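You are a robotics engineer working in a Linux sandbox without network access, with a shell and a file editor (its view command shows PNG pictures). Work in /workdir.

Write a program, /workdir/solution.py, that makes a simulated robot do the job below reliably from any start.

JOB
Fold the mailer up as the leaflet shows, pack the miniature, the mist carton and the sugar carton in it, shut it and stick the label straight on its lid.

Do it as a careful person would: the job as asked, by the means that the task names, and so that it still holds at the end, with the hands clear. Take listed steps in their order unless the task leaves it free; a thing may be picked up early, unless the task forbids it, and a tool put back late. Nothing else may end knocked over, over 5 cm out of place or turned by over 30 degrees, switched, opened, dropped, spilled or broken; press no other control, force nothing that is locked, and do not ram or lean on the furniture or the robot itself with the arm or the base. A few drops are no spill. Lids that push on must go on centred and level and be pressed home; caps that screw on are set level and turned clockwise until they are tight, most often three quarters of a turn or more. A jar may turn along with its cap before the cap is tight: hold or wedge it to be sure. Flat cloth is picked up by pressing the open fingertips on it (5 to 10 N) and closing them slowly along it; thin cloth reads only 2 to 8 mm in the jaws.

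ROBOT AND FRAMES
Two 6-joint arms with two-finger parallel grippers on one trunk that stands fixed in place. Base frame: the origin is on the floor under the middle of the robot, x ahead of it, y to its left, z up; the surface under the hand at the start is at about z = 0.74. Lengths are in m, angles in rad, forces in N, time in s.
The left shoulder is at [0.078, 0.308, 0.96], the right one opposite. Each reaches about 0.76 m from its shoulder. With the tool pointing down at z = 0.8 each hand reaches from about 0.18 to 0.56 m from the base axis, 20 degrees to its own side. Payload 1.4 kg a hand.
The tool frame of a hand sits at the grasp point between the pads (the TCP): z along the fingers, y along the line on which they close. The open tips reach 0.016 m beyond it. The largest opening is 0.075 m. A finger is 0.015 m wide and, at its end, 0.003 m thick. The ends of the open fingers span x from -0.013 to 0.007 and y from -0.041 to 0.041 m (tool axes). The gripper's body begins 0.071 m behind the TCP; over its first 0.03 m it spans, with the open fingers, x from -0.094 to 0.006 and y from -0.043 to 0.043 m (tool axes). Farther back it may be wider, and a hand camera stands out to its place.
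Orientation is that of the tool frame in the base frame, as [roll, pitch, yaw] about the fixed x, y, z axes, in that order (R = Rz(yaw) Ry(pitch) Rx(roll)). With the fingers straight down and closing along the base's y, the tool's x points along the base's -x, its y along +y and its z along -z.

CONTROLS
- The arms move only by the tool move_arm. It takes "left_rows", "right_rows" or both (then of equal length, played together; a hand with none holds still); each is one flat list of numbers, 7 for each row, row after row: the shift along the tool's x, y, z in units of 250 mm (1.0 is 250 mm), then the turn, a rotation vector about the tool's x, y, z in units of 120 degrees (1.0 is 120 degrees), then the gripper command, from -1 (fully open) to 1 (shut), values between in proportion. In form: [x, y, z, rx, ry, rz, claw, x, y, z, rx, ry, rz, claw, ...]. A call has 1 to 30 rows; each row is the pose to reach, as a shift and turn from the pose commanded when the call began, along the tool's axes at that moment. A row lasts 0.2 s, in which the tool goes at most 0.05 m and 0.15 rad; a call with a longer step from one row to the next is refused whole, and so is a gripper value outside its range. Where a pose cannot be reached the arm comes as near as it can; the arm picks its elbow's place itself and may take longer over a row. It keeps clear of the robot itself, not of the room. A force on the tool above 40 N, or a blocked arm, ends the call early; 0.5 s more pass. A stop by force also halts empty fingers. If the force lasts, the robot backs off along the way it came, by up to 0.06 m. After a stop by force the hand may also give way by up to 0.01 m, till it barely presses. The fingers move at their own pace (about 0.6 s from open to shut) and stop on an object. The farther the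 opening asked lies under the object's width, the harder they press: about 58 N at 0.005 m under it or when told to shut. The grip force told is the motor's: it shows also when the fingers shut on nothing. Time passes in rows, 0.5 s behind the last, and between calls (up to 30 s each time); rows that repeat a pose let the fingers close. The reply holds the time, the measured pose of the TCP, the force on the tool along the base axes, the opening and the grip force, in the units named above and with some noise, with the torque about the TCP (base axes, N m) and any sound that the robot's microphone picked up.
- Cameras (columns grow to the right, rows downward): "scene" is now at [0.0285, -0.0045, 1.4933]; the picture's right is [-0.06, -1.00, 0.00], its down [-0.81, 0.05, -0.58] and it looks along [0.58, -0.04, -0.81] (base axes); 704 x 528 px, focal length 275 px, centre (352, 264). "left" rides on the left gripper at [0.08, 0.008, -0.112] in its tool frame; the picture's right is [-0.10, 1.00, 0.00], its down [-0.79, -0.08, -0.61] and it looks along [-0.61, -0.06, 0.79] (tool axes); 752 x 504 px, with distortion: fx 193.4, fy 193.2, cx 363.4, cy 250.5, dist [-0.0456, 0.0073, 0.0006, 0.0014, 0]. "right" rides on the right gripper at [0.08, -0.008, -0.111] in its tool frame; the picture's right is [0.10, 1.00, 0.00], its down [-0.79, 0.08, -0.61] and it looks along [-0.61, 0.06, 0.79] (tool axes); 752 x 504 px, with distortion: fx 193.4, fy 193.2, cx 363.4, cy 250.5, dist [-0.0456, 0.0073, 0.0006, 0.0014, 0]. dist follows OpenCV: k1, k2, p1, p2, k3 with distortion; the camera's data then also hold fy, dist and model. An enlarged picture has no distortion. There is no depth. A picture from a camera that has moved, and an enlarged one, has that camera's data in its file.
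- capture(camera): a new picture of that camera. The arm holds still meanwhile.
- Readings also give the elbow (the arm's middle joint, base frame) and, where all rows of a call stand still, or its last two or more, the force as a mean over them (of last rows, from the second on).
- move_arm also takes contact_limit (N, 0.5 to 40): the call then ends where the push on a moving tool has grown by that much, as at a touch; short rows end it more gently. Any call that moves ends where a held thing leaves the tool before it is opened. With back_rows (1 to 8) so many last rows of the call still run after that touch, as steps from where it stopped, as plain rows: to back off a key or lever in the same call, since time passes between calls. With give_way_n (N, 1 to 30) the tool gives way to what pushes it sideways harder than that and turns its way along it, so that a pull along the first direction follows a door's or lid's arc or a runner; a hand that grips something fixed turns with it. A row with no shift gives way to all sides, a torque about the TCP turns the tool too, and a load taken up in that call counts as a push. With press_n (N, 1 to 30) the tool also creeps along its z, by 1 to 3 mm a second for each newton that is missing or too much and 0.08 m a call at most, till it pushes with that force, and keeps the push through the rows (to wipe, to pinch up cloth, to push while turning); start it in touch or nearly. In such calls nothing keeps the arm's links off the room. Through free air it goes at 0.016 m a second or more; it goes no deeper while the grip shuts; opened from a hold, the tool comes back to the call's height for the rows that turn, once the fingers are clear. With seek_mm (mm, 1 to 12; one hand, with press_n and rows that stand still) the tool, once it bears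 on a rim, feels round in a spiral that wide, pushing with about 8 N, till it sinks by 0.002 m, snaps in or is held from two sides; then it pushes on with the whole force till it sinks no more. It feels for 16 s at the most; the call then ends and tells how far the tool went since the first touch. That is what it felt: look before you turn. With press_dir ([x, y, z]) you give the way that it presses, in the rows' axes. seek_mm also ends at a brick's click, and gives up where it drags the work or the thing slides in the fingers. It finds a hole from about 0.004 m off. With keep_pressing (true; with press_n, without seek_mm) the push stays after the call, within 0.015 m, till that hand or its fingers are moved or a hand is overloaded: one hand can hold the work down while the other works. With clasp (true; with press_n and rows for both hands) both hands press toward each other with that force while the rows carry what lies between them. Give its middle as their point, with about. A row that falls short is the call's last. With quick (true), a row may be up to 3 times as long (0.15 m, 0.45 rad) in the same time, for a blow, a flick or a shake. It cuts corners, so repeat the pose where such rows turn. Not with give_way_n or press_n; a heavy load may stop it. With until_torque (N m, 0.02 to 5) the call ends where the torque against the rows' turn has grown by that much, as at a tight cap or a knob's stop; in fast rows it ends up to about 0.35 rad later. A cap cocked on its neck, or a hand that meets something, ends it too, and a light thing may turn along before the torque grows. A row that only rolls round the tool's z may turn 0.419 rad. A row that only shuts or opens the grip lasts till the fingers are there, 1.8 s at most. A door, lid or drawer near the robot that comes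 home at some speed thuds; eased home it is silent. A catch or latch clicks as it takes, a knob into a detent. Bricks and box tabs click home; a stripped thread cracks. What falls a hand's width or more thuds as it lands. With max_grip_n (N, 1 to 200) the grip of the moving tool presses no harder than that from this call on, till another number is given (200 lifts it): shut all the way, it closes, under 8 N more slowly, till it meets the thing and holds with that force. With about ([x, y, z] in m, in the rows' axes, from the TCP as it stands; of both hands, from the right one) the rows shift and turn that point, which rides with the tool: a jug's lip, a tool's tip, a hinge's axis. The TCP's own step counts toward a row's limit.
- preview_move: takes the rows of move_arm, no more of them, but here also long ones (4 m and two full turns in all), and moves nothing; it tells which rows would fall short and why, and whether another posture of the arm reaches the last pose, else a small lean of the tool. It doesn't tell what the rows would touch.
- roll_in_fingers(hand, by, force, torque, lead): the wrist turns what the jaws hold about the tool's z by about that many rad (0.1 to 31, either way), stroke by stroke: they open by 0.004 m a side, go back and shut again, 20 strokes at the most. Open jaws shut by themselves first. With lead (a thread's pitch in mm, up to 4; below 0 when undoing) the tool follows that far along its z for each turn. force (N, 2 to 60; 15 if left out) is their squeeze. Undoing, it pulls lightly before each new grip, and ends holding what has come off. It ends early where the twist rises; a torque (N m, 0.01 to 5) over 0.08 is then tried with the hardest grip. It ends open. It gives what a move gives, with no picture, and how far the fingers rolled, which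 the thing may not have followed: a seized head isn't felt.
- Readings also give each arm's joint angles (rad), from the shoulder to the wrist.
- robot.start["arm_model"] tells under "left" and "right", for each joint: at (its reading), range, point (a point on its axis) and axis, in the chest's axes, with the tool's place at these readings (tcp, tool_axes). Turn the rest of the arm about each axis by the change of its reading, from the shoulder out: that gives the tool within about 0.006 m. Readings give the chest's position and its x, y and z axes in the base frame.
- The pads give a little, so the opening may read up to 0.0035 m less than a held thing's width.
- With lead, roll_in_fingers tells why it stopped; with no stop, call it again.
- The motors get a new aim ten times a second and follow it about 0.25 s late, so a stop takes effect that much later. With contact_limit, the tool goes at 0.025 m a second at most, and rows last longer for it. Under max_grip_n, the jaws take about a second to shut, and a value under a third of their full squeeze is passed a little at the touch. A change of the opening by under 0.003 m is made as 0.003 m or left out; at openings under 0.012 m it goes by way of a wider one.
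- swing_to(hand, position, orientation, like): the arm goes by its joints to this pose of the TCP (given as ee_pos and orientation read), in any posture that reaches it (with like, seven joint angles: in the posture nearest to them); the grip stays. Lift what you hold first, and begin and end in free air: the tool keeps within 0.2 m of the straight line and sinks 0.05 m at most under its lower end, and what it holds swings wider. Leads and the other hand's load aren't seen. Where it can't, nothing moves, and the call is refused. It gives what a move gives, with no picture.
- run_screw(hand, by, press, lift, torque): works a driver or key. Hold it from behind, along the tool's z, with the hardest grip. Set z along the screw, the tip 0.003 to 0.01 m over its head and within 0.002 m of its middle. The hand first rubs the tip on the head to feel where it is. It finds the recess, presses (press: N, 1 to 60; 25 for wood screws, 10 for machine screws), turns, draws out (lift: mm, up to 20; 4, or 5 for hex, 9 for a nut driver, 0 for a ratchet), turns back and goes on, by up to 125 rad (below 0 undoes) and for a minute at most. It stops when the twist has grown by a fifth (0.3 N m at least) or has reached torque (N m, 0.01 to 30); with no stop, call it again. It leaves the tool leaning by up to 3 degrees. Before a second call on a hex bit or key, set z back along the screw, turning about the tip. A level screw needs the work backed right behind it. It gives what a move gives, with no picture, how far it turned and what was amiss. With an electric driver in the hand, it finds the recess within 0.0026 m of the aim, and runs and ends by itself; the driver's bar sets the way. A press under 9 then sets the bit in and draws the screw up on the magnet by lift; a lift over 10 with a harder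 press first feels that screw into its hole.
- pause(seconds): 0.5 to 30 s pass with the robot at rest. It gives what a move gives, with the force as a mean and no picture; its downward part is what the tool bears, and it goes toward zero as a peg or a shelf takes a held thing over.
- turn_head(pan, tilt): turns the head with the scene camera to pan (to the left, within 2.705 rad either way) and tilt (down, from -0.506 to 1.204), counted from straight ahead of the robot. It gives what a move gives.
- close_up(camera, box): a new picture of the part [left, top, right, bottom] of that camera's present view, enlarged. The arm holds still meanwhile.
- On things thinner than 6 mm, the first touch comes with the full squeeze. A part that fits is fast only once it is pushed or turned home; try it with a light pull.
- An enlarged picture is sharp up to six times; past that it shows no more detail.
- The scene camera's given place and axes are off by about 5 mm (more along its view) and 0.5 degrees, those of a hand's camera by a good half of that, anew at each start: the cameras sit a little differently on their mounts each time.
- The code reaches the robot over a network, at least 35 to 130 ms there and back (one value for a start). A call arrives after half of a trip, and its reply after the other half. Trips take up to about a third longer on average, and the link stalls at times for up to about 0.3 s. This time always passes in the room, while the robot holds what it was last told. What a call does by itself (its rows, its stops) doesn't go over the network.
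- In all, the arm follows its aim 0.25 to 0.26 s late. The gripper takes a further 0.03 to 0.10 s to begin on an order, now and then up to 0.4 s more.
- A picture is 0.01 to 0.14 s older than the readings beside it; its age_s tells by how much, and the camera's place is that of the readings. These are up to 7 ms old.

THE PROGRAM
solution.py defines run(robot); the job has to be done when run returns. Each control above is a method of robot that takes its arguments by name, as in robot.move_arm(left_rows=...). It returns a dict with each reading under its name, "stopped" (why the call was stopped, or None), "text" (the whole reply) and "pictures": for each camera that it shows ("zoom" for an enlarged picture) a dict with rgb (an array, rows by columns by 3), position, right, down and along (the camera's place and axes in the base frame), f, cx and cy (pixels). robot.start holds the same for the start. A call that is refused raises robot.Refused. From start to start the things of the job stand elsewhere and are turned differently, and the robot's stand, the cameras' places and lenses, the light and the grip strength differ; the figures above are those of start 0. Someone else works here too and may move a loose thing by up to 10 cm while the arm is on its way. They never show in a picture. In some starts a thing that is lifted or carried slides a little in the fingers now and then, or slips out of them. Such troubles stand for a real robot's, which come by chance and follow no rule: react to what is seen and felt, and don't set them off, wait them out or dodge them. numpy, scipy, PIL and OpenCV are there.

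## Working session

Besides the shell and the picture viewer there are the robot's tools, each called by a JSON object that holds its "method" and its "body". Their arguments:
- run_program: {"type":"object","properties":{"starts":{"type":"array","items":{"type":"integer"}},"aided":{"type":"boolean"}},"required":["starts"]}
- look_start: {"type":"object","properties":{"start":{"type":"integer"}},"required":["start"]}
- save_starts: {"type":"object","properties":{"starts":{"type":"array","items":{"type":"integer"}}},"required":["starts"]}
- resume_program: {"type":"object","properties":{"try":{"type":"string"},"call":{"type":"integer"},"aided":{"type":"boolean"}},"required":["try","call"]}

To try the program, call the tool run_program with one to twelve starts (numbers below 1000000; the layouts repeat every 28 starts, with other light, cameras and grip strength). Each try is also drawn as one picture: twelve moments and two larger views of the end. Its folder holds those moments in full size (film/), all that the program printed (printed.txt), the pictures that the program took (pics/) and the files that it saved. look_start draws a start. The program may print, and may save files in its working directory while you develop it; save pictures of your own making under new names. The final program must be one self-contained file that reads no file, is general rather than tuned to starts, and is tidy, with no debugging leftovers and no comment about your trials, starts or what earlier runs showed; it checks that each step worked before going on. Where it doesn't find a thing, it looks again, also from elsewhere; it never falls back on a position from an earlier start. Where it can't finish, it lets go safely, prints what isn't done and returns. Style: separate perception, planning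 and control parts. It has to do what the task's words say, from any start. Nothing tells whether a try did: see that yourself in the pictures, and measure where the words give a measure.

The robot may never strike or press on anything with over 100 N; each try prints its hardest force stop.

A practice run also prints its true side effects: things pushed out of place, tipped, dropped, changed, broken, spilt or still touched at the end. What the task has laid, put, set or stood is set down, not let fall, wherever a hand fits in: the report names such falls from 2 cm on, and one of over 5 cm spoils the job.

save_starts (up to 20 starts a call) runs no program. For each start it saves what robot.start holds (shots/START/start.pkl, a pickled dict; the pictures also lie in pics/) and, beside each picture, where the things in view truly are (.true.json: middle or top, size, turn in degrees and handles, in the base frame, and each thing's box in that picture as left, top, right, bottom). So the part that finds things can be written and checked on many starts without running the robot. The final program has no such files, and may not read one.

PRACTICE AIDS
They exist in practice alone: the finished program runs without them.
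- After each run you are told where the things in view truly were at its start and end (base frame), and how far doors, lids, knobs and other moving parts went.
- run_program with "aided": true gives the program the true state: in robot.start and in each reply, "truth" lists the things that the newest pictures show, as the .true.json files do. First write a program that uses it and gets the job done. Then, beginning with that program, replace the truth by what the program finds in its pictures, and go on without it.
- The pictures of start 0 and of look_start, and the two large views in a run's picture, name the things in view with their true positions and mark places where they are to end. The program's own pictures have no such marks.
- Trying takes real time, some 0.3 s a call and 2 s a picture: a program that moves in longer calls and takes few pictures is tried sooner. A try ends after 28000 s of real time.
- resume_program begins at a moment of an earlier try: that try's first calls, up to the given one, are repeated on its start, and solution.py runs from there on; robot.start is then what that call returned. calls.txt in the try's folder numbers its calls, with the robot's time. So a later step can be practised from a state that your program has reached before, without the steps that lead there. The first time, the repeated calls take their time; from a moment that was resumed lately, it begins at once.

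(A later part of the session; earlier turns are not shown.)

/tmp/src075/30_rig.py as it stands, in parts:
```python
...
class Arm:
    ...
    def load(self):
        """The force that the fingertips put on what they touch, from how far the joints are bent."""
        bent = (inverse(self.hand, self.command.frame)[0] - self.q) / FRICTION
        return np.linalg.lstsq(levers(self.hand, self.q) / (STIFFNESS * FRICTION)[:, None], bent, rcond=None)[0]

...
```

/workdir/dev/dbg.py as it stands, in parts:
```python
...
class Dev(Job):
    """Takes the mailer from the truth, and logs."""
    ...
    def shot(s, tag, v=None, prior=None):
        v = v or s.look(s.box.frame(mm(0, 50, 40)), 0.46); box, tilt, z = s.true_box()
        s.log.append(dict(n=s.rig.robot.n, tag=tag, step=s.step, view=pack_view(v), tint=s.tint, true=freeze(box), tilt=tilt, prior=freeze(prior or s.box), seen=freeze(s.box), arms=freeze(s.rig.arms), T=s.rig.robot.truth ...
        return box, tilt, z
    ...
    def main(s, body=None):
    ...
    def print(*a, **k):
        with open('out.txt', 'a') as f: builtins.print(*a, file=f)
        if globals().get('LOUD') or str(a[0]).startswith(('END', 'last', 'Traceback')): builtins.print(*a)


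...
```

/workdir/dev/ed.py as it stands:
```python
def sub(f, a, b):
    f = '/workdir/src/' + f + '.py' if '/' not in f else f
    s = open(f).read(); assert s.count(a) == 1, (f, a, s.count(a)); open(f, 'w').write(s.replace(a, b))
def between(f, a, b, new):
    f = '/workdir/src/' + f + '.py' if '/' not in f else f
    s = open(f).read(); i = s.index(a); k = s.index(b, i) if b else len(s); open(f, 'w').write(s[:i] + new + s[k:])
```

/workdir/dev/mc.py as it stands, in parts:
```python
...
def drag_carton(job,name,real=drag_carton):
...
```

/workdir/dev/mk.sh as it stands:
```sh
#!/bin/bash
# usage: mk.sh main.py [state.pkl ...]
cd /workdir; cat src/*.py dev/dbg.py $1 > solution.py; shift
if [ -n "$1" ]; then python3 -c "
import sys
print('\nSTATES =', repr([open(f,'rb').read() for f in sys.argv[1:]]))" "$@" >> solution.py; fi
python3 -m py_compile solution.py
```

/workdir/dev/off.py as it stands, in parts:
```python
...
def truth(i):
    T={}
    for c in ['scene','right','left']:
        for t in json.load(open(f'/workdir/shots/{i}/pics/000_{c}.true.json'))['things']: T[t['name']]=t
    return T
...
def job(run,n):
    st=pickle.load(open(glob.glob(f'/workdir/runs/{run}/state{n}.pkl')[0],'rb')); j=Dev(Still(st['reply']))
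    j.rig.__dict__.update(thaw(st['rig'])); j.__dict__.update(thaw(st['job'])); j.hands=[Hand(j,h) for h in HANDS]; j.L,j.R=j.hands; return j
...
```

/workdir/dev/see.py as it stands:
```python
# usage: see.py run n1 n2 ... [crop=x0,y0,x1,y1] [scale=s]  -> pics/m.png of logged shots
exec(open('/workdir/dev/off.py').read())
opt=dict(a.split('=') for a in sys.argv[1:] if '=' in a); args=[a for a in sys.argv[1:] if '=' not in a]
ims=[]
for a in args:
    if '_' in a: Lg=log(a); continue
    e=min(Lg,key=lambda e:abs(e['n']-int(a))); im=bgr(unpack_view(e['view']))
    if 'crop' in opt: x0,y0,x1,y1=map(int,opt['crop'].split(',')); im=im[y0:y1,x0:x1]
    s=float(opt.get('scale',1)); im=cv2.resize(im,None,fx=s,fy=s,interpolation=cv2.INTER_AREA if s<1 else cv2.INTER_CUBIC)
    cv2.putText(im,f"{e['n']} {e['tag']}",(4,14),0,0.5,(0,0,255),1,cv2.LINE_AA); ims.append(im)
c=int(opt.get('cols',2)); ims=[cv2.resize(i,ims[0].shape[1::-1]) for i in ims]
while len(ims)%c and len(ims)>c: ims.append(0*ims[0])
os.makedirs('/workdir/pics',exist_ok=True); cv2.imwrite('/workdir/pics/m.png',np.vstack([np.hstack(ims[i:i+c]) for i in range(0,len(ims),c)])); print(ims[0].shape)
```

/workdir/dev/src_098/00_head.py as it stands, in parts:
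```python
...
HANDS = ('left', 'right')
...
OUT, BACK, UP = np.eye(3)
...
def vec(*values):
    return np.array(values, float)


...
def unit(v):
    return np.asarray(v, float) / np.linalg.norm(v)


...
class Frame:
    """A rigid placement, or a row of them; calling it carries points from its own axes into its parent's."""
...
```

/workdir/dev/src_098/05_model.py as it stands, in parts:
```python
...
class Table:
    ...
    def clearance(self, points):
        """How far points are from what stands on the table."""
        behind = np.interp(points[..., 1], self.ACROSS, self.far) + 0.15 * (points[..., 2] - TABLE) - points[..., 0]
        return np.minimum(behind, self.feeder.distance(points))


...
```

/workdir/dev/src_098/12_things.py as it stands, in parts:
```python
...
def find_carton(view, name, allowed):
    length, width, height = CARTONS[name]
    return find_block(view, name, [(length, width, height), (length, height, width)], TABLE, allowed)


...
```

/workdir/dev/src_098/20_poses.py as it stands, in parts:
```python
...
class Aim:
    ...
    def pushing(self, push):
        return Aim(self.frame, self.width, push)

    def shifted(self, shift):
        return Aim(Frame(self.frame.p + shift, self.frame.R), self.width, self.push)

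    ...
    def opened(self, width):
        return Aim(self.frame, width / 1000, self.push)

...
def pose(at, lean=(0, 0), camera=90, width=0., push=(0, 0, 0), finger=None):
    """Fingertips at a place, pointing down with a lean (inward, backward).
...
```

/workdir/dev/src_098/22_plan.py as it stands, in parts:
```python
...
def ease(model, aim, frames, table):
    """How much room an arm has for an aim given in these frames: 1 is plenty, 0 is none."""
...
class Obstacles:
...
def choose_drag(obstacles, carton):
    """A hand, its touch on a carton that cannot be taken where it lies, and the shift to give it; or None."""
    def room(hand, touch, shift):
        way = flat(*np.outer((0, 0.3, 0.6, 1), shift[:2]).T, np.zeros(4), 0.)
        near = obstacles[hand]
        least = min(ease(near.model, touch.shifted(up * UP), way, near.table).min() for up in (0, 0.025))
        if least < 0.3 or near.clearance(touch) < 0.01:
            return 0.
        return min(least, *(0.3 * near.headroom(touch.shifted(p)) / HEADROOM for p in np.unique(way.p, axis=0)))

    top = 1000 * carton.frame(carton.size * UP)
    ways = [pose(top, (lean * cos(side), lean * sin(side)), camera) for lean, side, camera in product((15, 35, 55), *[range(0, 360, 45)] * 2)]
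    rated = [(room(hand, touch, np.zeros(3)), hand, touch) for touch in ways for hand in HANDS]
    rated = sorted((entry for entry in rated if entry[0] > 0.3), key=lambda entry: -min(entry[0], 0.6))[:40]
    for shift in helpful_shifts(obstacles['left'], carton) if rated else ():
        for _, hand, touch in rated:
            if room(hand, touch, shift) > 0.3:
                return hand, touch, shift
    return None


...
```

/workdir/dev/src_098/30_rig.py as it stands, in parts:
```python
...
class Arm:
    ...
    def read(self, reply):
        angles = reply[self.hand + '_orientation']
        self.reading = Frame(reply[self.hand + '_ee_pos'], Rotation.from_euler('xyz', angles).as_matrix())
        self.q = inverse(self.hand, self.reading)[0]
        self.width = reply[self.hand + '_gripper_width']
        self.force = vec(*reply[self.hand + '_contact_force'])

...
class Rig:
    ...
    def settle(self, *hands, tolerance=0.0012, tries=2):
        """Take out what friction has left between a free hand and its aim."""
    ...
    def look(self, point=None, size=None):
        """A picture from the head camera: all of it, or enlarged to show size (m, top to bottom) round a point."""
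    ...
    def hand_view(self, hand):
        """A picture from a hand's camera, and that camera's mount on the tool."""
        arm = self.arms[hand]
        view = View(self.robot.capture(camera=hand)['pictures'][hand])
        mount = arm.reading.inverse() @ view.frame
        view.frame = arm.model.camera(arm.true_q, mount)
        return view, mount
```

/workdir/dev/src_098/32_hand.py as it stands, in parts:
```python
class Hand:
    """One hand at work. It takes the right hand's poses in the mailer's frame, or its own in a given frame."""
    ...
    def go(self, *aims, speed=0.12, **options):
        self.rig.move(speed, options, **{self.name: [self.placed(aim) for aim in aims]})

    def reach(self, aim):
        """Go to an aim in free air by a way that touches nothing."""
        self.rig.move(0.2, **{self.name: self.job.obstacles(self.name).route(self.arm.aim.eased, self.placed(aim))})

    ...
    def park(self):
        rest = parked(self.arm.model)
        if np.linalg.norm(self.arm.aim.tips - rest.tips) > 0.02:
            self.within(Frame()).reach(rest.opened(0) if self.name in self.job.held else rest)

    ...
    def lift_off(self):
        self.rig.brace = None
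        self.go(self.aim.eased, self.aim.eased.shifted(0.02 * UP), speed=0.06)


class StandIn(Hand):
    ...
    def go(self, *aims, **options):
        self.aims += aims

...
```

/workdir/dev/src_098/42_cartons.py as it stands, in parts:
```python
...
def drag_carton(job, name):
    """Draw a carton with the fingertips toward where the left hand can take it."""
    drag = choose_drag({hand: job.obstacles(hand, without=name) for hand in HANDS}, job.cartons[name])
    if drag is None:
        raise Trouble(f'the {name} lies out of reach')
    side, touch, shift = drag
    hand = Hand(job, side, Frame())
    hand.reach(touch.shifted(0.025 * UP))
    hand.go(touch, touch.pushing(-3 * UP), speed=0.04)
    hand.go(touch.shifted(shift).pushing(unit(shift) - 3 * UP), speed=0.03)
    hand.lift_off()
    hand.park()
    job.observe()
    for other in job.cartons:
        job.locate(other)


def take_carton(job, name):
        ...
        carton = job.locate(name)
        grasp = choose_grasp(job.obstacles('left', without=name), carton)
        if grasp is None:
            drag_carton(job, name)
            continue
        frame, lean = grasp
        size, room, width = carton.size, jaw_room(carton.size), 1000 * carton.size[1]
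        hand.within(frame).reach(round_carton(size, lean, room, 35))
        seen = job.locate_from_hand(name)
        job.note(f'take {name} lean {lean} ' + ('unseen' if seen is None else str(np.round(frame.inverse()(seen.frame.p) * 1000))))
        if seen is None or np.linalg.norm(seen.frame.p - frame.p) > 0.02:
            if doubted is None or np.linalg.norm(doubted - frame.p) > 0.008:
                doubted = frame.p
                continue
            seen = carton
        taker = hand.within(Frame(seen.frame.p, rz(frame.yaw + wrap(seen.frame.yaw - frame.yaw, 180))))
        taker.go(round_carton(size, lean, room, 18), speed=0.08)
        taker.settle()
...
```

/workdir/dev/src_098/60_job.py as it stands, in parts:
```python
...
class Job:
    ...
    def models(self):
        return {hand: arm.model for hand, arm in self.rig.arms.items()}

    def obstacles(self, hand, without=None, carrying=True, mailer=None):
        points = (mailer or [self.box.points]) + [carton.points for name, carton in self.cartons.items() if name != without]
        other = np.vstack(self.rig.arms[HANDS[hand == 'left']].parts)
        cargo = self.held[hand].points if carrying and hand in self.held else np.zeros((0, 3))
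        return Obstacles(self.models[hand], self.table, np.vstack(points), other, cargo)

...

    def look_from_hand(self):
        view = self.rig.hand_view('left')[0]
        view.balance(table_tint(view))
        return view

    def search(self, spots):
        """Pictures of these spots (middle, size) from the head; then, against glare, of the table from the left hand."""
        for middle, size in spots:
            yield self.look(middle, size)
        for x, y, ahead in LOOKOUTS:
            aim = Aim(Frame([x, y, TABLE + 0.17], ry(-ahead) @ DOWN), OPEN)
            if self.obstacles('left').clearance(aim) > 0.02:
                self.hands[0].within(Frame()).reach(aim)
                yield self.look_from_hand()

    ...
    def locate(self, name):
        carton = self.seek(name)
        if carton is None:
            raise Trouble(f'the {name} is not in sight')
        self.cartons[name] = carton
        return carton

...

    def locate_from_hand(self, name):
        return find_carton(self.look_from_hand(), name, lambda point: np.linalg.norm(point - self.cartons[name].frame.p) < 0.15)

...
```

```bash
cd /workdir && sed -n 45,75p src/20_poses.py && cat > dev/n1.py <<'E'

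LOUD = True
def run(robot):
    s = Dev(robot)
    def body():
        name = 'mist carton'
        for k in range(2):
            c = s.locate(name); T = s.rig.robot.truth[name]
            print('seen', c.frame.p, c.frame.yaw, c.size, 'true', s.C(vec(*T['centre'])), T['yaw'])
            side, touch, shift = choose_drag({hand: s.obstacles(hand, without=name) for hand in HANDS}, c)
            print(side, touch.tips, 'z', touch.frame.R[:, 2], 'y', touch.frame.R[:, 1], 'shift', shift)
            hand = Hand(s, side, Frame())
            def pic(tag):
                v = s.look(c.frame.p, 0.16); s.shot(tag, v); T = s.rig.robot.truth.get(name)
                print(s.rig.robot.n, tag, 'lag', (hand.lag * 1000).round(1), 'load', hand.arm.load.round(1), T and s.C(vec(*T['centre'])))
            hand.reach(touch.shifted(0.025 * UP)); pic('over')
            seen = s.locate_from_hand(name); print('from hand', seen and seen.frame.p)
            hand.go(touch, speed=0.04); pic('touch')
            hand.go(touch.pushing(-3 * UP), speed=0.04); pic('press')
            hand.go(touch.shifted(shift).pushing(unit(shift) - 3 * UP), speed=0.03); pic('end')
            hand.lift_off(); hand.park()
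    s.main(body)
E
sh dev/mk.sh dev/n1.py runs/098_start312/state71.pkl
```

```text
        if hand == 'right':
            return self
        flip = vec(-1, 1, 1)
        return Aim(Frame(flip * self.frame.p, flip[:, None] * self.frame.R * vec(1, -1, 1)), self.width, flip * self.push)


def steps(first, last, step):
    """Values from behind first up to last, about step apart."""
    return np.linspace(first, last, int(np.ceil(abs(last - first) / step)) + 1)[1:]


def pose(at, lean=(0, 0), camera=90, width=0., push=(0, 0, 0), finger=None):
    """Fingertips at a place, pointing down with a lean (inward, backward).

    camera: where the hand's camera stands, from outward (0) over the front (90) to inward (180).
    finger: if given, the place is that of the fingertip which lies this way."""
    z = unit([-np.tan(np.radians(lean[0])), np.tan(np.radians(lean[1])), -1])
    y = unit(np.cross(z, [cos(camera), -sin(camera), 0]))
    R = np.array([np.cross(y, z), y, z]).T
    aside = 0 if finger is None else np.sign(y @ finger) * (width / 2 + 1.5) / 1000
    return Aim(Frame(mm(*at) - R @ vec(0, aside, TIP), R), width / 1000, push)


def on(panel, point, **angles):
    """Where a point of the flat blank gets to when creases are folded."""
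    return Mailer(Frame(), angles).place(panel)(mm(*point)) * 1000


def turning(panel, first, last):
    """What carries a thing along with a wall from one angle to another."""
    return Mailer(Frame(), {panel: last}).place(panel) @ Mailer(Frame(), {panel: first}).place(panel).inverse()
```

{"method": "resume_program", "body": {"try": "098_start312", "call": 79, "aided": true}}

```text
start 312: the program ran to its end; ended at 153 s after 43 calls; force stops 0; side effects: none; picture: runs/099_start312/film.png
truly, at the start (base frame, m): mailer middle [0.42, -0.05, 0.741], turned -95.0 degrees; miniature middle [0.465, 0.323, 0.75], turned -29.0 degrees; mailer inside top [0.424, -0.051, 0.743], turned -95.0 degrees; mist carton middle [0.565, 0.154, 0.748], turned 82.0 degrees; sugar carton middle [0.587, 0.311, 0.748], turned 28.0 degrees; label middle [0.551, -0.352, 0.815], turned -90.0 degrees; mailer right front ear middle [0.332, -0.153, 0.741], turned to -0.0 degrees (shut 90.0, open 0.0); mailer front wall middle [0.341, -0.043, 0.741], turned to -0.0 degrees (shut 90.0, open 0.0); mailer left front ear middle [0.352, 0.067, 0.741], turned to -0.0 degrees (shut 90.0, open 0.0); mailer right outer wall middle [0.409, -0.177, 0.741], turned to -0.0 degrees (shut 90.0, open 0.0); mailer left wall top middle [0.435, 0.113, 0.741], turned to -0.0 degrees (shut 90.0, open 0.0); mailer left inner wall middle [0.439, 0.149, 0.741], turned to -0.0 degrees (shut 90.0, open 0.0); mailer right wall top middle [0.406, -0.213, 0.741], turned to -0.0 degrees (shut 90.0, open 0.0); mailer left outer wall middle [0.432, 0.076, 0.741], turned to -0.0 degrees (shut 90.0, open 0.0); mailer right inner wall middle [0.402, -0.249, 0.741], turned to -0.0 degrees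 (shut 90.0, open 0.0); mailer right back ear middle [0.489, -0.167, 0.741], turned to 0.0 degrees (shut 90.0, open 0.0)
truly, at the end (base frame, m): mailer middle [0.42, -0.05, 0.741], turned -95.0 degrees; miniature middle [0.465, 0.323, 0.75], turned -29.0 degrees; mailer inside top [0.424, -0.051, 0.743], turned -95.0 degrees; mist carton middle [0.61, 0.15, 0.755], turned 86.0 degrees; sugar carton middle [0.587, 0.311, 0.748], turned 28.0 degrees; label middle [0.551, -0.352, 0.815], turned -90.0 degrees; mailer right inner wall middle [0.402, -0.249, 0.741], turned to -0.0 degrees (shut 90.0, open 0.0); mailer right wall top middle [0.406, -0.213, 0.741], turned to -0.0 degrees (shut 90.0, open 0.0); mailer right front ear middle [0.332, -0.153, 0.741], turned to -0.0 degrees (shut 90.0, open 0.0); label feeder middle [0.601, -0.352, 0.777], turned -90.0 degrees; mailer right outer wall middle [0.409, -0.177, 0.741], turned to -0.0 degrees (shut 90.0, open 0.0)
truly, parts that move: mailer right front ear turns from 90 (shut) to 0 (open) degrees: -0 at the start, -0 to -0 on the way, -0 at the end; mailer front wall turns from 90 (shut) to 0 (open) degrees: -0 at the start, -0 to -0 on the way, -0 at the end; mailer left front ear turns from 90 (shut) to 0 (open) degrees: -0 at the start, -0 to -0 on the way, -0 at the end; mailer right outer wall turns from 90 (shut) to 0 (open) degrees: -0 at the start, -0 to -0 on the way, -0 at the end; mailer left wall top turns from 90 (shut) to 0 (open) degrees: -0 at the start, -0 to -0 on the way, -0 at the end; mailer left inner wall turns from 90 (shut) to 0 (open) degrees: -0 at the start, -0 to -0 on the way, -0 at the end; mailer right wall top turns from 90 (shut) to 0 (open) degrees: -0 at the start, -0 to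 -0 on the way, -0 at the end; mailer left outer wall turns from 90 (shut) to 0 (open) degrees: -0 at the start, -0 to -0 on the way, -0 at the end
seen [0.6313 0.14   0.74  ] 86.81744646669293 [0.098 0.03  0.017] true [0.6318 0.1392 0.748 ] 87.0
left [0.6313 0.14   0.757 ] z [ 0.2588  0.     -0.9659] y [-0.9659 -0.     -0.2588] shift [-0.0536  0.045   0.    ]
76 over lag [-0.6 -0.4  5.1] load [ 1.2 -0.4 -1.8] [0.6318 0.1392 0.748 ]
from hand [0.6413 0.1404 0.74  ]
80 touch lag [ 0.2 -0.3 -2.4] load [ 3.2 -1.4 -5.4] [0.6328 0.1392 0.748 ]
83 press lag [ 1.2 -0.5 -1. ] load [ 2.6 -1.1 -7.7] [0.6328 0.1392 0.748 ]
86 end lag [12.9  2.3 15.6] load [-1.8  2.3  1.7] [0.6109 0.1414 0.755 ]
seen [0.6093 0.1415 0.74  ] 85.4559660977008 [0.098 0.017 0.03 ] true [0.6109 0.1414 0.755 ] 86.0
left [0.6093 0.1415 0.77  ] z [ 0.181   0.181  -0.9667] y [-0.9829 -0.     -0.1841] shift [-0.0306  0.0257  0.    ]
97 over lag [-0.7  0.4  4. ] load [ 1.3  0.  -1.6] [0.6109 0.1414 0.755 ]
from hand [0.6235 0.142  0.74  ]
101 touch lag [ 1.6 -0.4  4.6] load [ 1.6 -0.1 -2.9] [0.6109 0.1414 0.755 ]
104 press lag [12.2 -3.  19. ] load [ 0.6  0.3 -2.1] [0.6109 0.1414 0.755 ]
107 end lag [23.  -6.  21.5] load [0.2 0.5 1.8] [0.6109 0.1414 0.755 ]
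last state 114 t 152.5
```

```bash
cd /workdir && python3 dev/see.py 099_start312 76 83 86 101 scale=0.7
```

```text
(370, 493, 3)
```

View /workdir/pics/m.png

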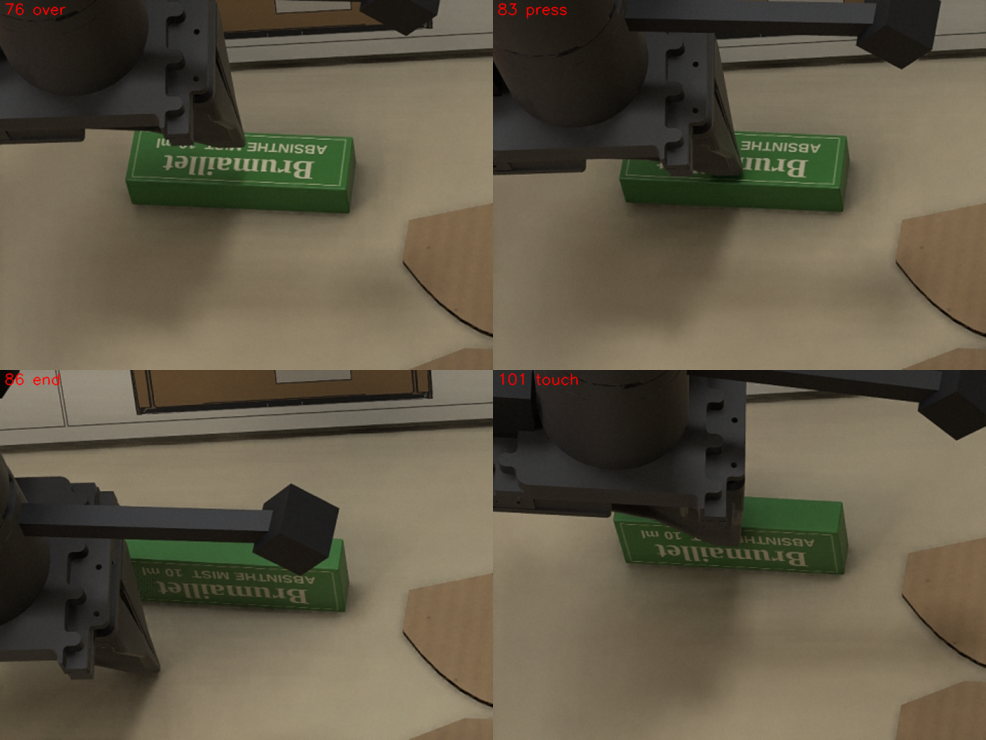

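```bash
cd /workdir && cat runs/0{76,80,83,87,98}_start*/out.txt | grep "take " | python3 -c "
import sys,re,numpy as np
v=[];u=0
for l in sys.stdin:
    m=re.search(r'\[(.*)\]',l)
    if m: v.append(np.hypot(*list(map(float,m[1].split()))[:2]))
    else: u+=1
print(len(v),u,np.percentile(v,[50,75,90]),np.sort(v)[-22:].round())"
cat > /tmp/e.py <<'E'
exec(open('/workdir/dev/ed.py').read())
sub('42_cartons','''    drag = choose_drag({hand: job.obstacles(hand, without=name) for hand in HANDS}, job.cartons[name])
''','''    carton = job.cartons[name]
    drag = choose_drag({hand: job.obstacles(hand, without=name) for hand in HANDS}, carton)
''')
sub('42_cartons','''    hand.reach(touch.shifted(0.025 * UP))
    hand.go(touch, touch.pushing(-3 * UP), speed=0.04)
''','''    hand.reach(touch.shifted(0.025 * UP).opened(40))
    seen = job.locate_from_hand(name, side)
    if seen and np.linalg.norm(seen.frame.p - carton.frame.p) < 0.02:
        touch = touch.shifted(seen.frame.p - carton.frame.p)
    hand.go(touch.shifted(0.012 * UP), speed=0.06)
    hand.settle()
    hand.go(touch, touch.pushing(-3 * UP), speed=0.04)
'''.replace('.opened(40)',''))
sub('42_cartons',"seen = job.locate_from_hand(name)\n","seen = job.locate_from_hand(name, 'left')\n")
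sub('60_job',"""    def look_from_hand(self):
        view = self.rig.hand_view('left')[0]""","""    def look_from(self, hand):
        view = self.rig.hand_view(hand)[0]""")
sub('60_job',"yield self.look_from_hand()","yield self.look_from('left')")
sub('60_job',"""    def locate_from_hand(self, name):
        return find_carton(self.look_from_hand(), name""","""    def locate_from_hand(self, name, hand):
        return find_carton(self.look_from(hand), name""")
sub('22_plan','''        for _, hand, touch in rated:
            if room(hand, touch, shift) > 0.3:
                return hand, touch, shift
''','''        behind = 0.2 * carton.size[1] * unit(shift)   # a touch ahead of the middle would tip it over
        for _, hand, touch in rated:
            if room(hand, touch.shifted(-behind), shift) > 0.3:
                return hand, touch.shifted(-behind), shift
''')
E
python3 /tmp/e.py; grep -n "from_hand" dev/mc.py dev/dry.py dev/dbg.py; cat dev/mc.py
```

```text
297 0 [ 3.          4.47213595 14.73348111] [31. 31. 31. 32. 32. 32. 32. 33. 33. 33. 33. 34. 34. 35. 35. 35. 35. 60.
 62. 70. 82. 82.]
dev/mc.py:52:    def locate_from_hand(s,n):
dev/dry.py:35:    def locate_from_hand(s,n): s.rig.robot.r.block=s.cartons[n].size[1]; return s.cartons[n]
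"""Monte Carlo of the planner: mc.py first last [v]"""
import os; os.environ['OMP_NUM_THREADS']=os.environ['OPENBLAS_NUM_THREADS']='1'
SRC=os.environ.get('SRC','/workdir/src')
_t=open('/workdir/dev/off.py').read().replace('/workdir/src',SRC); exec(_t)
exec(open('/workdir/dev/dry.py').read().split('\n',1)[1].split('def drag_carton')[0])
import io,contextlib
cv2.setNumThreads(1)
RUNS="083_start140 083_start141 080_start58 080_start59 087_start144 087_start33 087_start174 076_start7 097_start288 087_start177 080_start10 097_start291 083_start152 083_start153 087_start154 080_start15 087_start156 097_start297 087_start186 087_start187".split()
def first(r): return job(r,min(int(f.split('state')[-1][:-4]) for f in glob.glob(f'/workdir/runs/{r}/state*.pkl')))
def fits(j,c,name,gap):
    pts=np.vstack([j.box.points]+[o.points for n,o in j.cartons.items() if n!=name]); pts=pts[pts[:,2]<TABLE+0.03]
    return c.distance(pts*(1,1,0)+TABLE*UP).min()>gap and j.table.inside(c.corners).min()>-0.015 and j.table.clearance(c.corners).min()>0.012
def where(): return [f'{f.name}:{f.lineno}' for f in traceback.extract_stack() if '/4' in f.filename]
class World(Fake):
    def preview_move(s,**k):
        for h in HANDS:
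            if h+'_rows' in k:
                for i,r in enumerate(np.reshape(k[h+'_rows'],(-1,7))):
                    F=s.F[h]@Frame(r[:3]*.25,rotv(r[3:6]*np.radians(120)))
                    if F.p[0]<0.36 and body_room(s.zero,F,s.w[h])<s.margin: return {'text':f'{h} hand would fall short: row {i+1} body'}
        return {'text':''}
    def move_arm(s,**k):
        r=Fake.move_arm(s,**k); j=s.j
        P={h:np.vstack(j.models[h].parts(j.rig.arms[h].goal,s.w[h])[1:]) for h in HANDS}
        for h in HANDS:
            if h+'_rows' in k:
                if j.table.clearance(P[h]).min()<-0.001 and j.step!=14: j.warn.add(f'hit{j.step}'); print('   HIT',h,where(),round(j.table.clearance(P[h]).min(),3),P[h][j.table.clearance(P[h]).argmin()],[round(float(j.table.clearance(p).min()),3) for p in j.models[h].parts(j.rig.arms[h].goal,s.w[h])])
                for n,c in j.cartons.items():
                    if n!=j.busy and c.distance(P[h]).min()<-0.002: j.warn.add(f'knock{j.step}'); print('   KNOCK',n,h,where(),round(c.distance(P[h]).min(),3),P[h][c.distance(P[h]).argmin()],c.distance(P[h]).argmin())
        return r
class MC(Dry):
    busy=None
    def note(s,t,*h):
        if h: return
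        if t and t.startswith(('slid','drawn')):
            s.box=Mailer(s.box.frame@flat(*s.rng.normal(0,([.007,.005,2.5] if int(t.split()[1].split('/')[0])>6 else [.003,.003,1.2]) if t[0]=='s' else [.003,.003,1.5]),0),s.box.angles); s.slides+=1
            for n,c in s.cartons.items():
                if c.distance(s.box.points).min()<-0.002: s.warn.add(f'shove{s.step}')
        if t and t.startswith('aside'): s.asides+=1
        Dry.note(s,t,*h)
    def begin(s,k):
        if k!=s.step and k: s.box=Mailer(s.box.frame@flat(*s.rng.normal(0,[.003,.003,2] if k not in (8,9,10) else [0,0,0]),0),s.box.angles)
        s.step=k
    def locate(s,n): s.busy=s.busy if n in s.cartons and s.dragging else n; return s.cartons[n]
    dragging=False
    def disturb(s,n):
        if n==s.victim:
            s.victim=None; c=s.cartons[n]
            for _ in range(50):
                a=s.rng.uniform(0,360); d=Block(Frame(s.rng.uniform(.05,.1)*vec(cos(a),sin(a),0))@c.frame@Frame(R=rz(s.rng.uniform(-20,20))),c.size)
                if fits(s,d,n,0.004): s.cartons[n]=d; print('DISTURB',n,d.frame.p,round(d.frame.yaw)); return True
    def locate_from_hand(s,n):
        s.busy=n
        if not s.disturb(n): s.rig.robot.r.block=s.cartons[n].size[1]
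        return s.cartons[n]
def choose_drag(*a,real=choose_drag):
    global LAST; LAST=real(*a); return LAST
def drag_carton(job,name,real=drag_carton):
    c=job.cartons[name]; job.busy=name; job.dragging=True
    try: real(job,name)
    finally: job.dragging=False
    job.drags+=1; print('drag',name,LAST[0] if len(LAST)>2 else '',LAST[-1],LAST[-2].frame.R[:,2].round(2))
    if not job.disturb(name):
        job.cartons[name]=d=Block(Frame(LAST[-1]*job.rng.uniform(.75,1))@c.frame@Frame(R=rz(job.rng.normal(0,8))),c.size)
        for _ in range(40):
            if d.distance(job.box.points).min()>0: break
            job.box=Mailer(Frame(0.004*unit(LAST[-1]))@job.box.frame,job.box.angles); job.warn.add('pushed')
Hand.lag=np.zeros(3)
lies_in=lid_is_down=lambda *a:True
label_offset=lambda *a:Frame()
Rig.settle=lambda *a,**k:None
def _done(self,job):
    ok=job.laid==self.carton; job.laid=None
    if ok: job.packed.append(self.carton)
    job.stand_back(); return ok
Packing.done=_done
def _do(self,job,do=Step.do): job.did=False; do(self,job); job.did=self
def _sdone(self,job):
    if job.did is self: job.box=job.box.folded(**self.usual); return True
    job.box=Mailer(job.box.frame,job.shapes[job.step].angles); job.recognised=True; return False
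Step.do=_do; Step.done=Shutting.done=_sdone
Labelling.done=lambda self,job: job.laid=='label'
def _init(self,*a):
    Exception.__init__(self,*a)
    if os.environ.get('TB'): print('   AT',where())
Trouble.__init__=_init
class _E:
    def misfit(s,c): return 0
Rig.hand_view=lambda s,h:(None,Frame())
sight_blank=lambda *a:_E()
def _refit(s,sights): s.count=len(sights)
Arm.refit=_refit
def make(seed):
    rng=np.random.default_rng(seed); np.random.seed(seed); U=rng.uniform
    w=World(); w.zero=ArmModel('left'); w.margin=U(-0.004,0.009); j=MC(w); w.j=j; j.rng=rng; j.warn=set(); j.slides=j.asides=j.drags=0; j.did=None
    s=first(RUNS[seed//2%20]); m=first(RUNS[rng.integers(20)])
    for k in ('tint','label','table','box','cartons'): setattr(j,k,getattr(s,k))
    for h in HANDS: j.rig.arms[h].model.x=m.models[h].x; j.rig.arms[h].restart(j.rig.arms[h].command)
    for n,c in j.cartons.items(): c.size=CARTONS[n]
    while seed%2:
        f=U(.2,.32); j.label=flat(f+U(.06,.29),U(-.49,-.31),U(-120,-55),0.815)
        j.table=Table(f,U(.42,.63),np.where(Table.ACROSS>U(-.02,.2),f+U(.35,.42),f+.62),feeder_under(j.label)); j.cartons={}
        yaw=U(-135,-60) if U()<.7 else U(-180,180)
        for _ in range(100):
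            j.box=Mailer(flat(f+U(.05,.21),U(-.2,.03),yaw))
            if j.table.clearance(j.box.points).min()>0.01 and j.table.inside(j.box.corners).min()>-0.08 and j.box.frame.p[0]>0.255: break
        else: continue
        for n in CARTONS:
            for _ in range(300):
                c=Block(flat(f+U(.02,.33),U(.09,.42) if U()<.9 else U(-.04,.09),U(0,180)),CARTONS[n])
                if fits(j,c,n,0.02): j.cartons[n]=c; break
        if len(j.cartons)==3: break
    j.victim=list(CARTONS)[rng.integers(3)] if U()<.7 else None
    j.tilt,j.skew=max(product((40,33,26),(22,11,0)),key=lambda way:min(0.5,*(ease(j.models['right'],aim,j.label,None) for aim in label_stroke(*way))))
    j.shapes=[Mailer(Frame())]
    for st in STEPS: j.shapes.append(j.shapes[-1].folded(**st.usual))
    return j
def one(seed,verbose=False):
    buf=io.StringIO(); t=time.process_time(); end='ok'
    with contextlib.redirect_stdout(sys.stdout if verbose else buf):
        j=make(seed); f=lambda F:f'{F.p[0]:.2f},{F.p[1]:.2f},{F.yaw:.0f}'
        print('front %.2f left %.2f'%(j.table.front,j.table.left),np.interp([-.1,0,.1,.2,.4],j.table.ACROSS,j.table.far).round(2),'box',f(j.box.frame),'label',f(j.label),*[f(c.frame) for c in j.cartons.values()],'margin %.3f'%j.rig.robot.r.margin)
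        try:
            for h in j.hands:
                j.calibrate(h.within(Frame()))
                if h.arm.count<6: j.warn.add(f'stations{h.arm.count}')
            j.work()
        except Trouble as e: end=f'FAIL@{j.step} {e}'
        except Exception: end='CRASH '+traceback.format_exc()[-300:].replace('\n','|')
    tr=[l.split(': ',1)[1][:45] for l in buf.getvalue().split('\n') if ': ' in l and not l.startswith(' ')]
    print(seed,end[:330 if end[0]=='C' else 70],f's{j.slides} a{j.asides} d{j.drags} cpu{time.process_time()-t:.0f}',*sorted(j.warn),*(f'[{x}]x{tr.count(x)}' for x in dict.fromkeys(tr)),flush=True); return j
if __name__=='__main__':
    a=sys.argv[1:]
    if a[0]=='v': [one(int(s),True) for s in a[1:]]
    elif a[0]=='l': [one(int(s)) for s in a[1:]]
    else: [one(s) for s in range(*map(int,a))]
```

```bash
cd /workdir && sed -i 's/def locate_from_hand(s,n)/def locate_from_hand(s,n,hand)/' dev/mc.py dev/dry.py && python3 - <<'E'
exec(open('/workdir/dev/ed.py').read())
sub('22_plan',"key=lambda entry: -min(entry[0], 0.6))[:40]","key=lambda entry: -min(entry[0], 0.9))[:40]")
E
grep "take " runs/0{87,98}_start*/out.txt | python3 -c "
import sys,re,numpy as np
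for l in sys.stdin:
    m=re.search(r'\[(.*)\]',l)
    if np.hypot(*list(map(float,m[1].split()))[:2])>7: print(l.strip())"
cat > dev/n1.py <<'E'

LOUD = True
def run(robot):
    s = Dev(robot); s.verbose = False
    def body():
        name = 'mist carton'
        def tell():
            c = s.locate(name); T = s.rig.robot.truth[name]
            print('seen', c.frame.p, c.size, 'true', s.C(vec(*T['centre'])), T['yaw'])
        tell()
        side, touch, shift = choose_drag({hand: s.obstacles(hand, without=name) for hand in HANDS}, s.cartons[name])
        print(side, touch.tips, 'z', touch.frame.R[:, 2], 'y', touch.frame.R[:, 1], 'shift', shift)
        drag_carton(s, name); tell()
        # forced drags: away with a steep lean, back with lean 55, by either hand
        for side, lean, cam, shift in (('left', (-15, 0), 0, (0.07, -0.05)), ('left', (-55, -20), 0, (-0.06, 0.0)), ('right', (-40, 30), 315, (0.05, -0.01)), ('right', (-50, 35), 315, (-0.05, 0.05))):
            c = s.cartons[name]; shift = vec(*shift, 0)
            touch = pose(1000 * c.frame(c.size * UP), (-lean[0] * -1, lean[1]), cam).shifted(-0.2 * c.size[1] * unit(shift))
            print(side, lean, 'z', touch.frame.R[:, 2], 'ease', ease(s.models[side], touch, Frame(), s.table), ease(s.models[side], touch.shifted(shift), Frame(), s.table), shift)
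            if min(ease(s.models[side], touch, Frame(), s.table), ease(s.models[side], touch.shifted(shift), Frame(), s.table)) < 0.2: continue
            globals()['choose_drag'] = lambda *a: (side, touch, shift)
            real = s.locate_from_hand
            def spy(*a):
                r = real(*a); print('  from hand', r and ((r.frame.p - c.frame.p) * 1000).round()); return r
            s.locate_from_hand = spy
            try: drag_carton(s, name)
            finally: del s.locate_from_hand
            tell()
    s.main(body)
E
sh dev/mk.sh dev/n1.py runs/098_start312/state71.pkl
```

```text
runs/087_start144/out.txt:#75 take mist carton lean 0 [  1. -11.   0.]
runs/087_start144/out.txt:#459 take miniature lean 0 [ 8. -2.  0.]
runs/087_start144/out.txt:#675 take miniature lean 0 [ 5. -5.  0.]
runs/087_start144/out.txt:#747 take sugar carton lean 10 [-12.   5.   0.]
runs/087_start8/out.txt:#84 take mist carton lean 0 [-13.  12.   0.]
runs/087_start8/out.txt:#704 take mist carton lean 0 [5. 6. 0.]
runs/098_start288/out.txt:#128 take mist carton lean 38 [-4. -7.  0.]
runs/098_start312/out.txt:#75 take mist carton lean 0 [  4. -82.   0.]
runs/098_start312/out.txt:#854 take mist carton lean 0 [-2. 14.  0.]
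runs/098_start312/out.txt:#894 take sugar carton lean 20 [-8. -1.  0.]
runs/098_start316/out.txt:#89 take mist carton lean 30 [-9. -6.  0.]
runs/098_start316/out.txt:#693 take miniature lean 0 [76. 30.  0.]
runs/098_start325/out.txt:#578 take mist carton lean 0 [-24. -25.   0.]
```

{"method": "resume_program", "body": {"try": "098_start312", "call": 79, "aided": true}}

```text
start 312: the program ran to its end; ended at 130 s after 24 calls; force stops 0; side effects: none; picture: runs/100_start312/film.png
truly, at the start (base frame, m): mailer middle [0.42, -0.05, 0.741], turned -95.0 degrees; miniature middle [0.465, 0.323, 0.75], turned -29.0 degrees; mailer inside top [0.424, -0.051, 0.743], turned -95.0 degrees; mist carton middle [0.565, 0.154, 0.748], turned 82.0 degrees; sugar carton middle [0.587, 0.311, 0.748], turned 28.0 degrees; label middle [0.551, -0.352, 0.815], turned -90.0 degrees; mailer right front ear middle [0.332, -0.153, 0.741], turned to -0.0 degrees (shut 90.0, open 0.0); mailer front wall middle [0.341, -0.043, 0.741], turned to -0.0 degrees (shut 90.0, open 0.0); mailer left front ear middle [0.352, 0.067, 0.741], turned to -0.0 degrees (shut 90.0, open 0.0); mailer right outer wall middle [0.409, -0.177, 0.741], turned to -0.0 degrees (shut 90.0, open 0.0); mailer left wall top middle [0.435, 0.113, 0.741], turned to -0.0 degrees (shut 90.0, open 0.0); mailer left inner wall middle [0.439, 0.149, 0.741], turned to -0.0 degrees (shut 90.0, open 0.0); mailer right wall top middle [0.406, -0.213, 0.741], turned to -0.0 degrees (shut 90.0, open 0.0); mailer left outer wall middle [0.432, 0.076, 0.741], turned to -0.0 degrees (shut 90.0, open 0.0); mailer right inner wall middle [0.402, -0.249, 0.741], turned to -0.0 degrees (shut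 90.0, open 0.0); mailer right back ear middle [0.489, -0.167, 0.741], turned to 0.0 degrees (shut 90.0, open 0.0)
truly, at the end (base frame, m): mailer middle [0.42, -0.05, 0.741], turned -95.0 degrees; miniature middle [0.465, 0.323, 0.75], turned -29.0 degrees; mailer inside top [0.424, -0.051, 0.743], turned -95.0 degrees; mist carton middle [0.591, 0.181, 0.748], turned 86.0 degrees; sugar carton middle [0.587, 0.311, 0.748], turned 28.0 degrees; label middle [0.551, -0.352, 0.815], turned -90.0 degrees; mailer right inner wall middle [0.402, -0.249, 0.741], turned to -0.0 degrees (shut 90.0, open 0.0); mailer right wall top middle [0.406, -0.213, 0.741], turned to -0.0 degrees (shut 90.0, open 0.0); mailer right front ear middle [0.332, -0.153, 0.741], turned to -0.0 degrees (shut 90.0, open 0.0); label feeder middle [0.601, -0.352, 0.777], turned -90.0 degrees; mailer right outer wall middle [0.409, -0.177, 0.741], turned to -0.0 degrees (shut 90.0, open 0.0)
truly, parts that move: mailer right front ear turns from 90 (shut) to 0 (open) degrees: -0 at the start, -0 to -0 on the way, -0 at the end; mailer front wall turns from 90 (shut) to 0 (open) degrees: -0 at the start, -0 to -0 on the way, -0 at the end; mailer left front ear turns from 90 (shut) to 0 (open) degrees: -0 at the start, -0 to -0 on the way, -0 at the end; mailer right outer wall turns from 90 (shut) to 0 (open) degrees: -0 at the start, -0 to -0 on the way, -0 at the end; mailer left wall top turns from 90 (shut) to 0 (open) degrees: -0 at the start, -0 to -0 on the way, -0 at the end; mailer left inner wall turns from 90 (shut) to 0 (open) degrees: -0 at the start, -0 to -0 on the way, -0 at the end; mailer right wall top turns from 90 (shut) to 0 (open) degrees: -0 at the start, -0 to -0 on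 the way, -0 at the end; mailer left outer wall turns from 90 (shut) to 0 (open) degrees: -0 at the start, -0 to -0 on the way, -0 at the end
seen [0.6313 0.1401 0.74  ] [0.098 0.03  0.017] true [0.6318 0.1392 0.748 ] 87.0
left [0.6359 0.1362 0.757 ] z [ 0.2588  0.     -0.9659] y [-0.9659 -0.     -0.2588] shift [-0.0536  0.045   0.    ]
seen [0.5905 0.1723 0.74  ] [0.098 0.03  0.017] true [0.5921 0.1726 0.748 ] 86.0
left (-15, 0) z [ 0.2588  0.     -0.9659] ease -5.530871067679918 -5.166153892468696 [ 0.07 -0.05  0.  ]
left (-55, -20) z [ 0.8019 -0.2044 -0.5615] ease -4.367951359517116 -4.1604320332598705 [-0.06  0.    0.  ]
right (-40, 30) z [ 0.5879  0.4045 -0.7006] ease -6.710295595705033 -6.3550312198107 [ 0.05 -0.01  0.  ]
right (-50, 35) z [ 0.6986  0.4104 -0.5862] ease -5.7888206545730725 -6.350258801782909 [-0.05  0.05  0.  ]
last state 95 t 129.8
```

```bash
cd /workdir && grep "take " runs/0{76,80,83}_start*/out.txt | python3 -c "
import sys,re,numpy as np
seen={}
for l in sys.stdin:
    m=re.search(r'\[(.*)\]',l)
    if np.hypot(*list(map(float,m[1].split()))[:2])>11:
        k=l.split('/')[1]; seen[k]=seen.get(k,0)+1
        if seen[k]<3: print(l.strip())
print(seen)"
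python3 - <<'E'
t=open('/workdir/dev/n1.py').read()
t=t.replace("touch = pose(1000 * c.frame(c.size * UP), (-lean[0] * -1, lean[1]), cam).shifted(-0.2 * c.size[1] * unit(shift))",
"touch = max((pose(1000 * c.frame(c.size * UP), lean, cam).shifted(-0.2 * c.size[1] * unit(shift)) for cam in range(0, 360, 45)), key=lambda t: min(ease(s.models[side], t.shifted(k * shift), Frame(), s.table) for k in (0, 1)) - 5 * (s.obstacles(side, name).clearance(t) < 0.008))")
t=t.replace("(0.07, -0.05)","(0.04, -0.06)")
open('/workdir/dev/n1.py','w').write(t)
E
sh dev/mk.sh dev/n1.py runs/098_start312/state71.pkl; grep -n "def find_carton" -B22 -A32 src/12_things.py
```

```text
runs/076_start40/out.txt:#769 take mist carton lean 0 [ -9. -61.   0.]
runs/080_start72/out.txt:#770 take mist carton lean 0 [ 50. -49.   0.]
runs/080_start8/out.txt:#78 take mist carton lean 0 [-12.  10.   0.]
runs/080_start8/out.txt:#803 take sugar carton lean 20 [ 0. 14.  0.]
runs/083_start144/out.txt:#691 take mist carton lean 0 [ -6. -60.   0.]
runs/083_start144/out.txt:#709 take mist carton lean 38 [-31.  10.   0.]
{'076_start40': 1, '080_start72': 1, '080_start8': 2, '083_start144': 23}
46-    """Outlines round the patches of a thing's colour; also round two near ones, which glare may have parted."""
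47-    mask = colour_mask(view, name).astype(np.uint8)
48-    mask = cv2.morphologyEx(cv2.morphologyEx(mask, cv2.MORPH_OPEN, np.ones((3, 3))), cv2.MORPH_CLOSE, np.ones((5, 5)))
49-    hulls = [cv2.convexHull(contour)[:, 0] for contour in cv2.findContours(mask, cv2.RETR_EXTERNAL, cv2.CHAIN_APPROX_SIMPLE)[0]]
50-    hulls = sorted(hulls, key=cv2.contourArea)[-12:]
51-    middles = [view.cast(hull, base).mean(0) for hull in hulls]
52-    return hulls + [cv2.convexHull(np.vstack([hulls[i], hulls[k]]))[:, 0] for i in range(len(hulls)) for k in range(i)
53-                    if np.linalg.norm(middles[i] - middles[k]) < 0.1]
54-
55-
56-def find_block(view, name, sizes, base, allowed):
57-    """The best match for a thing, resting in one of these ways, among the patches of its colour; or None."""
58-    best = (0.72, None)
59-    for outline in patch_outlines(view, name, base):
60-        ground = view.cast(outline, base)
61-        if 0.4 < cv2.contourArea(np.float32(ground[:, :2])) / (sizes[0][0] * sizes[0][1]) < 4 and allowed(ground.mean(0)):
62-            for k, size in enumerate(sizes):
63-                match, block = fit_block(view, outline, size, base)
64-                best = max(best, (match - 0.05 * (k > 0), block), key=lambda pair: pair[0])
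65-    return best[1]
66-
67-
68:def find_carton(view, name, allowed):
69-    length, width, height = CARTONS[name]
70-    return find_block(view, name, [(length, width, height), (length, height, width)], TABLE, allowed)
71-
72-
73-def find_label(view):
74-    """The label's frame on its feeder, y toward the end that lies on it; or None."""
75-    def light(points):
76-        return np.median(view.sample(view.light, view.project(points)))
77-
78-    def on_dark(middle):
79-        return min(light(middle + mm(45 * cos(a), 45 * sin(a), 0)[None]) for a in range(0, 360, 45)) < 0.62 * light(middle[None])
80-
81-    def grey_share(frame):
82-        return np.mean(view.yellow[view.covered(feeder_under(frame).corners)] < -0.08)
83-
84-    block = find_block(view, 'label', [LABEL], TABLE + FEEDER[2], on_dark)
85-    if block is None:
86-        return None
87-    frame = max((block.frame, block.frame @ Frame(R=rz(180))), key=grey_share)
88-    return frame if light(frame(lattice(mm(-45, 45, 0), mm(45, 100, 0), 0.01))) < 0.7 * light(frame.p[None]) else None
89-
90-
91-def find_table(view, blank, feeder):
92-    """How far the bare table reaches round the blank."""
93-    bare = (view.light > 60) & (view.yellow < 0.06) & (view.red < 0.04)
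94-    bare &= np.where(view.glaring, view.yellow > -0.1, (view.yellow > -0.06) & (view.red > -0.04))
95-    on_it = view.covered(feeder.corners, *(Mailer(blank).outline(name) for name in PANELS))
96-    bare |= cv2.dilate(on_it.astype(np.uint8), np.ones((9, 9))) > 0
97-    xs = np.arange(0.1, 1.0, 0.005)
98-    bare, seen = view.rectified(bare.astype(np.uint8), Frame([0, 0, TABLE]), xs, Table.ACROSS)
99-    patches = cv2.connectedComponents(cv2.morphologyEx(bare & seen, cv2.MORPH_OPEN, np.ones((3, 3))))[1]
100-    top = binary_fill_holes(patches == patches[np.searchsorted(Table.ACROSS, blank.p[1]), np.searchsorted(xs, blank.p[0])])
```

{"method": "resume_program", "body": {"try": "098_start312", "call": 79, "aided": true}}

```text
start 312: the program ran to its end; ended at 232 s after 120 calls; force stops 0; side effects: none; picture: runs/101_start312/film.png
truly, at the start (base frame, m): mailer middle [0.42, -0.05, 0.741], turned -95.0 degrees; miniature middle [0.465, 0.323, 0.75], turned -29.0 degrees; mailer inside top [0.424, -0.051, 0.743], turned -95.0 degrees; mist carton middle [0.565, 0.154, 0.748], turned 82.0 degrees; sugar carton middle [0.587, 0.311, 0.748], turned 28.0 degrees; label middle [0.551, -0.352, 0.815], turned -90.0 degrees; mailer right front ear middle [0.332, -0.153, 0.741], turned to -0.0 degrees (shut 90.0, open 0.0); mailer front wall middle [0.341, -0.043, 0.741], turned to -0.0 degrees (shut 90.0, open 0.0); mailer left front ear middle [0.352, 0.067, 0.741], turned to -0.0 degrees (shut 90.0, open 0.0); mailer right outer wall middle [0.409, -0.177, 0.741], turned to -0.0 degrees (shut 90.0, open 0.0); mailer left wall top middle [0.435, 0.113, 0.741], turned to -0.0 degrees (shut 90.0, open 0.0); mailer left inner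 wall middle [0.439, 0.149, 0.741], turned to -0.0 degrees (shut 90.0, open 0.0); mailer right wall top middle [0.406, -0.213, 0.741], turned to -0.0 degrees (shut 90.0, open 0.0); mailer left outer wall middle [0.432, 0.076, 0.741], turned to -0.0 degrees (shut 90.0, open 0.0); mailer right inner wall middle [0.402, -0.249, 0.741], turned to -0.0 degrees (shut 90.0, open 0.0); mailer right back ear middle [0.489, -0.167, 0.741], turned to 0.0 degrees (shut 90.0, open 0.0)
truly, at the end (base frame, m): mailer middle [0.42, -0.05, 0.741], turned -95.0 degrees; miniature middle [0.465, 0.323, 0.75], turned -29.0 degrees; mailer inside top [0.424, -0.051, 0.743], turned -95.0 degrees; mist carton middle [0.606, 0.147, 0.748], turned 110.0 degrees; sugar carton middle [0.587, 0.311, 0.748], turned 28.0 degrees; label middle [0.551, -0.352, 0.815], turned -90.0 degrees; mailer right inner wall middle [0.402, -0.249, 0.741], turned to -0.0 degrees (shut 90.0, open 0.0); mailer right wall top middle [0.406, -0.213, 0.741], turned to -0.0 degrees (shut 90.0, open 0.0); mailer right front ear middle [0.332, -0.153, 0.741], turned to -0.0 degrees (shut 90.0, open 0.0); mailer right outer wall middle [0.409, -0.177, 0.741], turned to -0.0 degrees (shut 90.0, open 0.0); label feeder middle [0.601, -0.352, 0.777], turned -90.0 degrees
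truly, parts that move: mailer right front ear turns from 90 (shut) to 0 (open) degrees: -0 at the start, -0 to -0 on the way, -0 at the end; mailer front wall turns from 90 (shut) to 0 (open) degrees: -0 at the start, -0 to -0 on the way, -0 at the end; mailer left front ear turns from 90 (shut) to 0 (open) degrees: -0 at the start, -0 to -0 on the way, -0 at the end; mailer right outer wall turns from 90 (shut) to 0 (open) degrees: -0 at the start, -0 to -0 on the way, -0 at the end; mailer left wall top turns from 90 (shut) to 0 (open) degrees: -0 at the start, -0 to -0 on the way, -0 at the end; mailer left inner wall turns from 90 (shut) to 0 (open) degrees: -0 at the start, -0 to -0 on the way, -0 at the end; mailer right wall top turns from 90 (shut) to 0 (open) degrees: -0 at the start, -0 to -0 on the way, -0 at the end; mailer left outer wall turns from 90 (shut) to 0 (open) degrees: -0 at the start, -0 to -0 on the way, -0 at the end
seen [0.6313 0.1401 0.74  ] [0.098 0.03  0.017] true [0.6318 0.1392 0.748 ] 87.0
left [0.6359 0.1362 0.757 ] z [ 0.2588  0.     -0.9659] y [-0.9659 -0.     -0.2588] shift [-0.0536  0.045   0.    ]
seen [0.5906 0.1742 0.74  ] [0.098 0.03  0.017] true [0.5921 0.1736 0.748 ] 87.0
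left (-15, 0) z [ 0.2588  0.     -0.9659] ease 1.0 1.0 [ 0.04 -0.06  0.  ]
  from hand [2. 3. 0.]
seen [0.6252 0.1197 0.74  ] [0.098 0.03  0.017] true [0.6267 0.1192 0.748 ] 87.0
left (-55, -20) z [ 0.8019 -0.2044 -0.5615] ease 1.0 1.0 [-0.06  0.    0.  ]
  from hand None
seen [0.5868 0.1206 0.74  ] [0.098 0.03  0.017] true [0.5877 0.1196 0.748 ] 109.0
right (-40, 30) z [ 0.5879  0.4045 -0.7006] ease 1.0 1.0 [ 0.05 -0.01  0.  ]
  from hand [1. 2. 0.]
seen [0.635  0.1101 0.74  ] [0.098 0.03  0.017] true [0.6346 0.1092 0.748 ] 110.0
right (-50, 35) z [ 0.6986  0.4104 -0.5862] ease 1.0 1.0 [-0.05  0.05  0.  ]
  from hand [0. 3. 0.]
seen [0.6061 0.1394 0.74  ] [0.098 0.03  0.017] true [0.6068 0.1384 0.748 ] 110.0
last state 191 t 231.0
```

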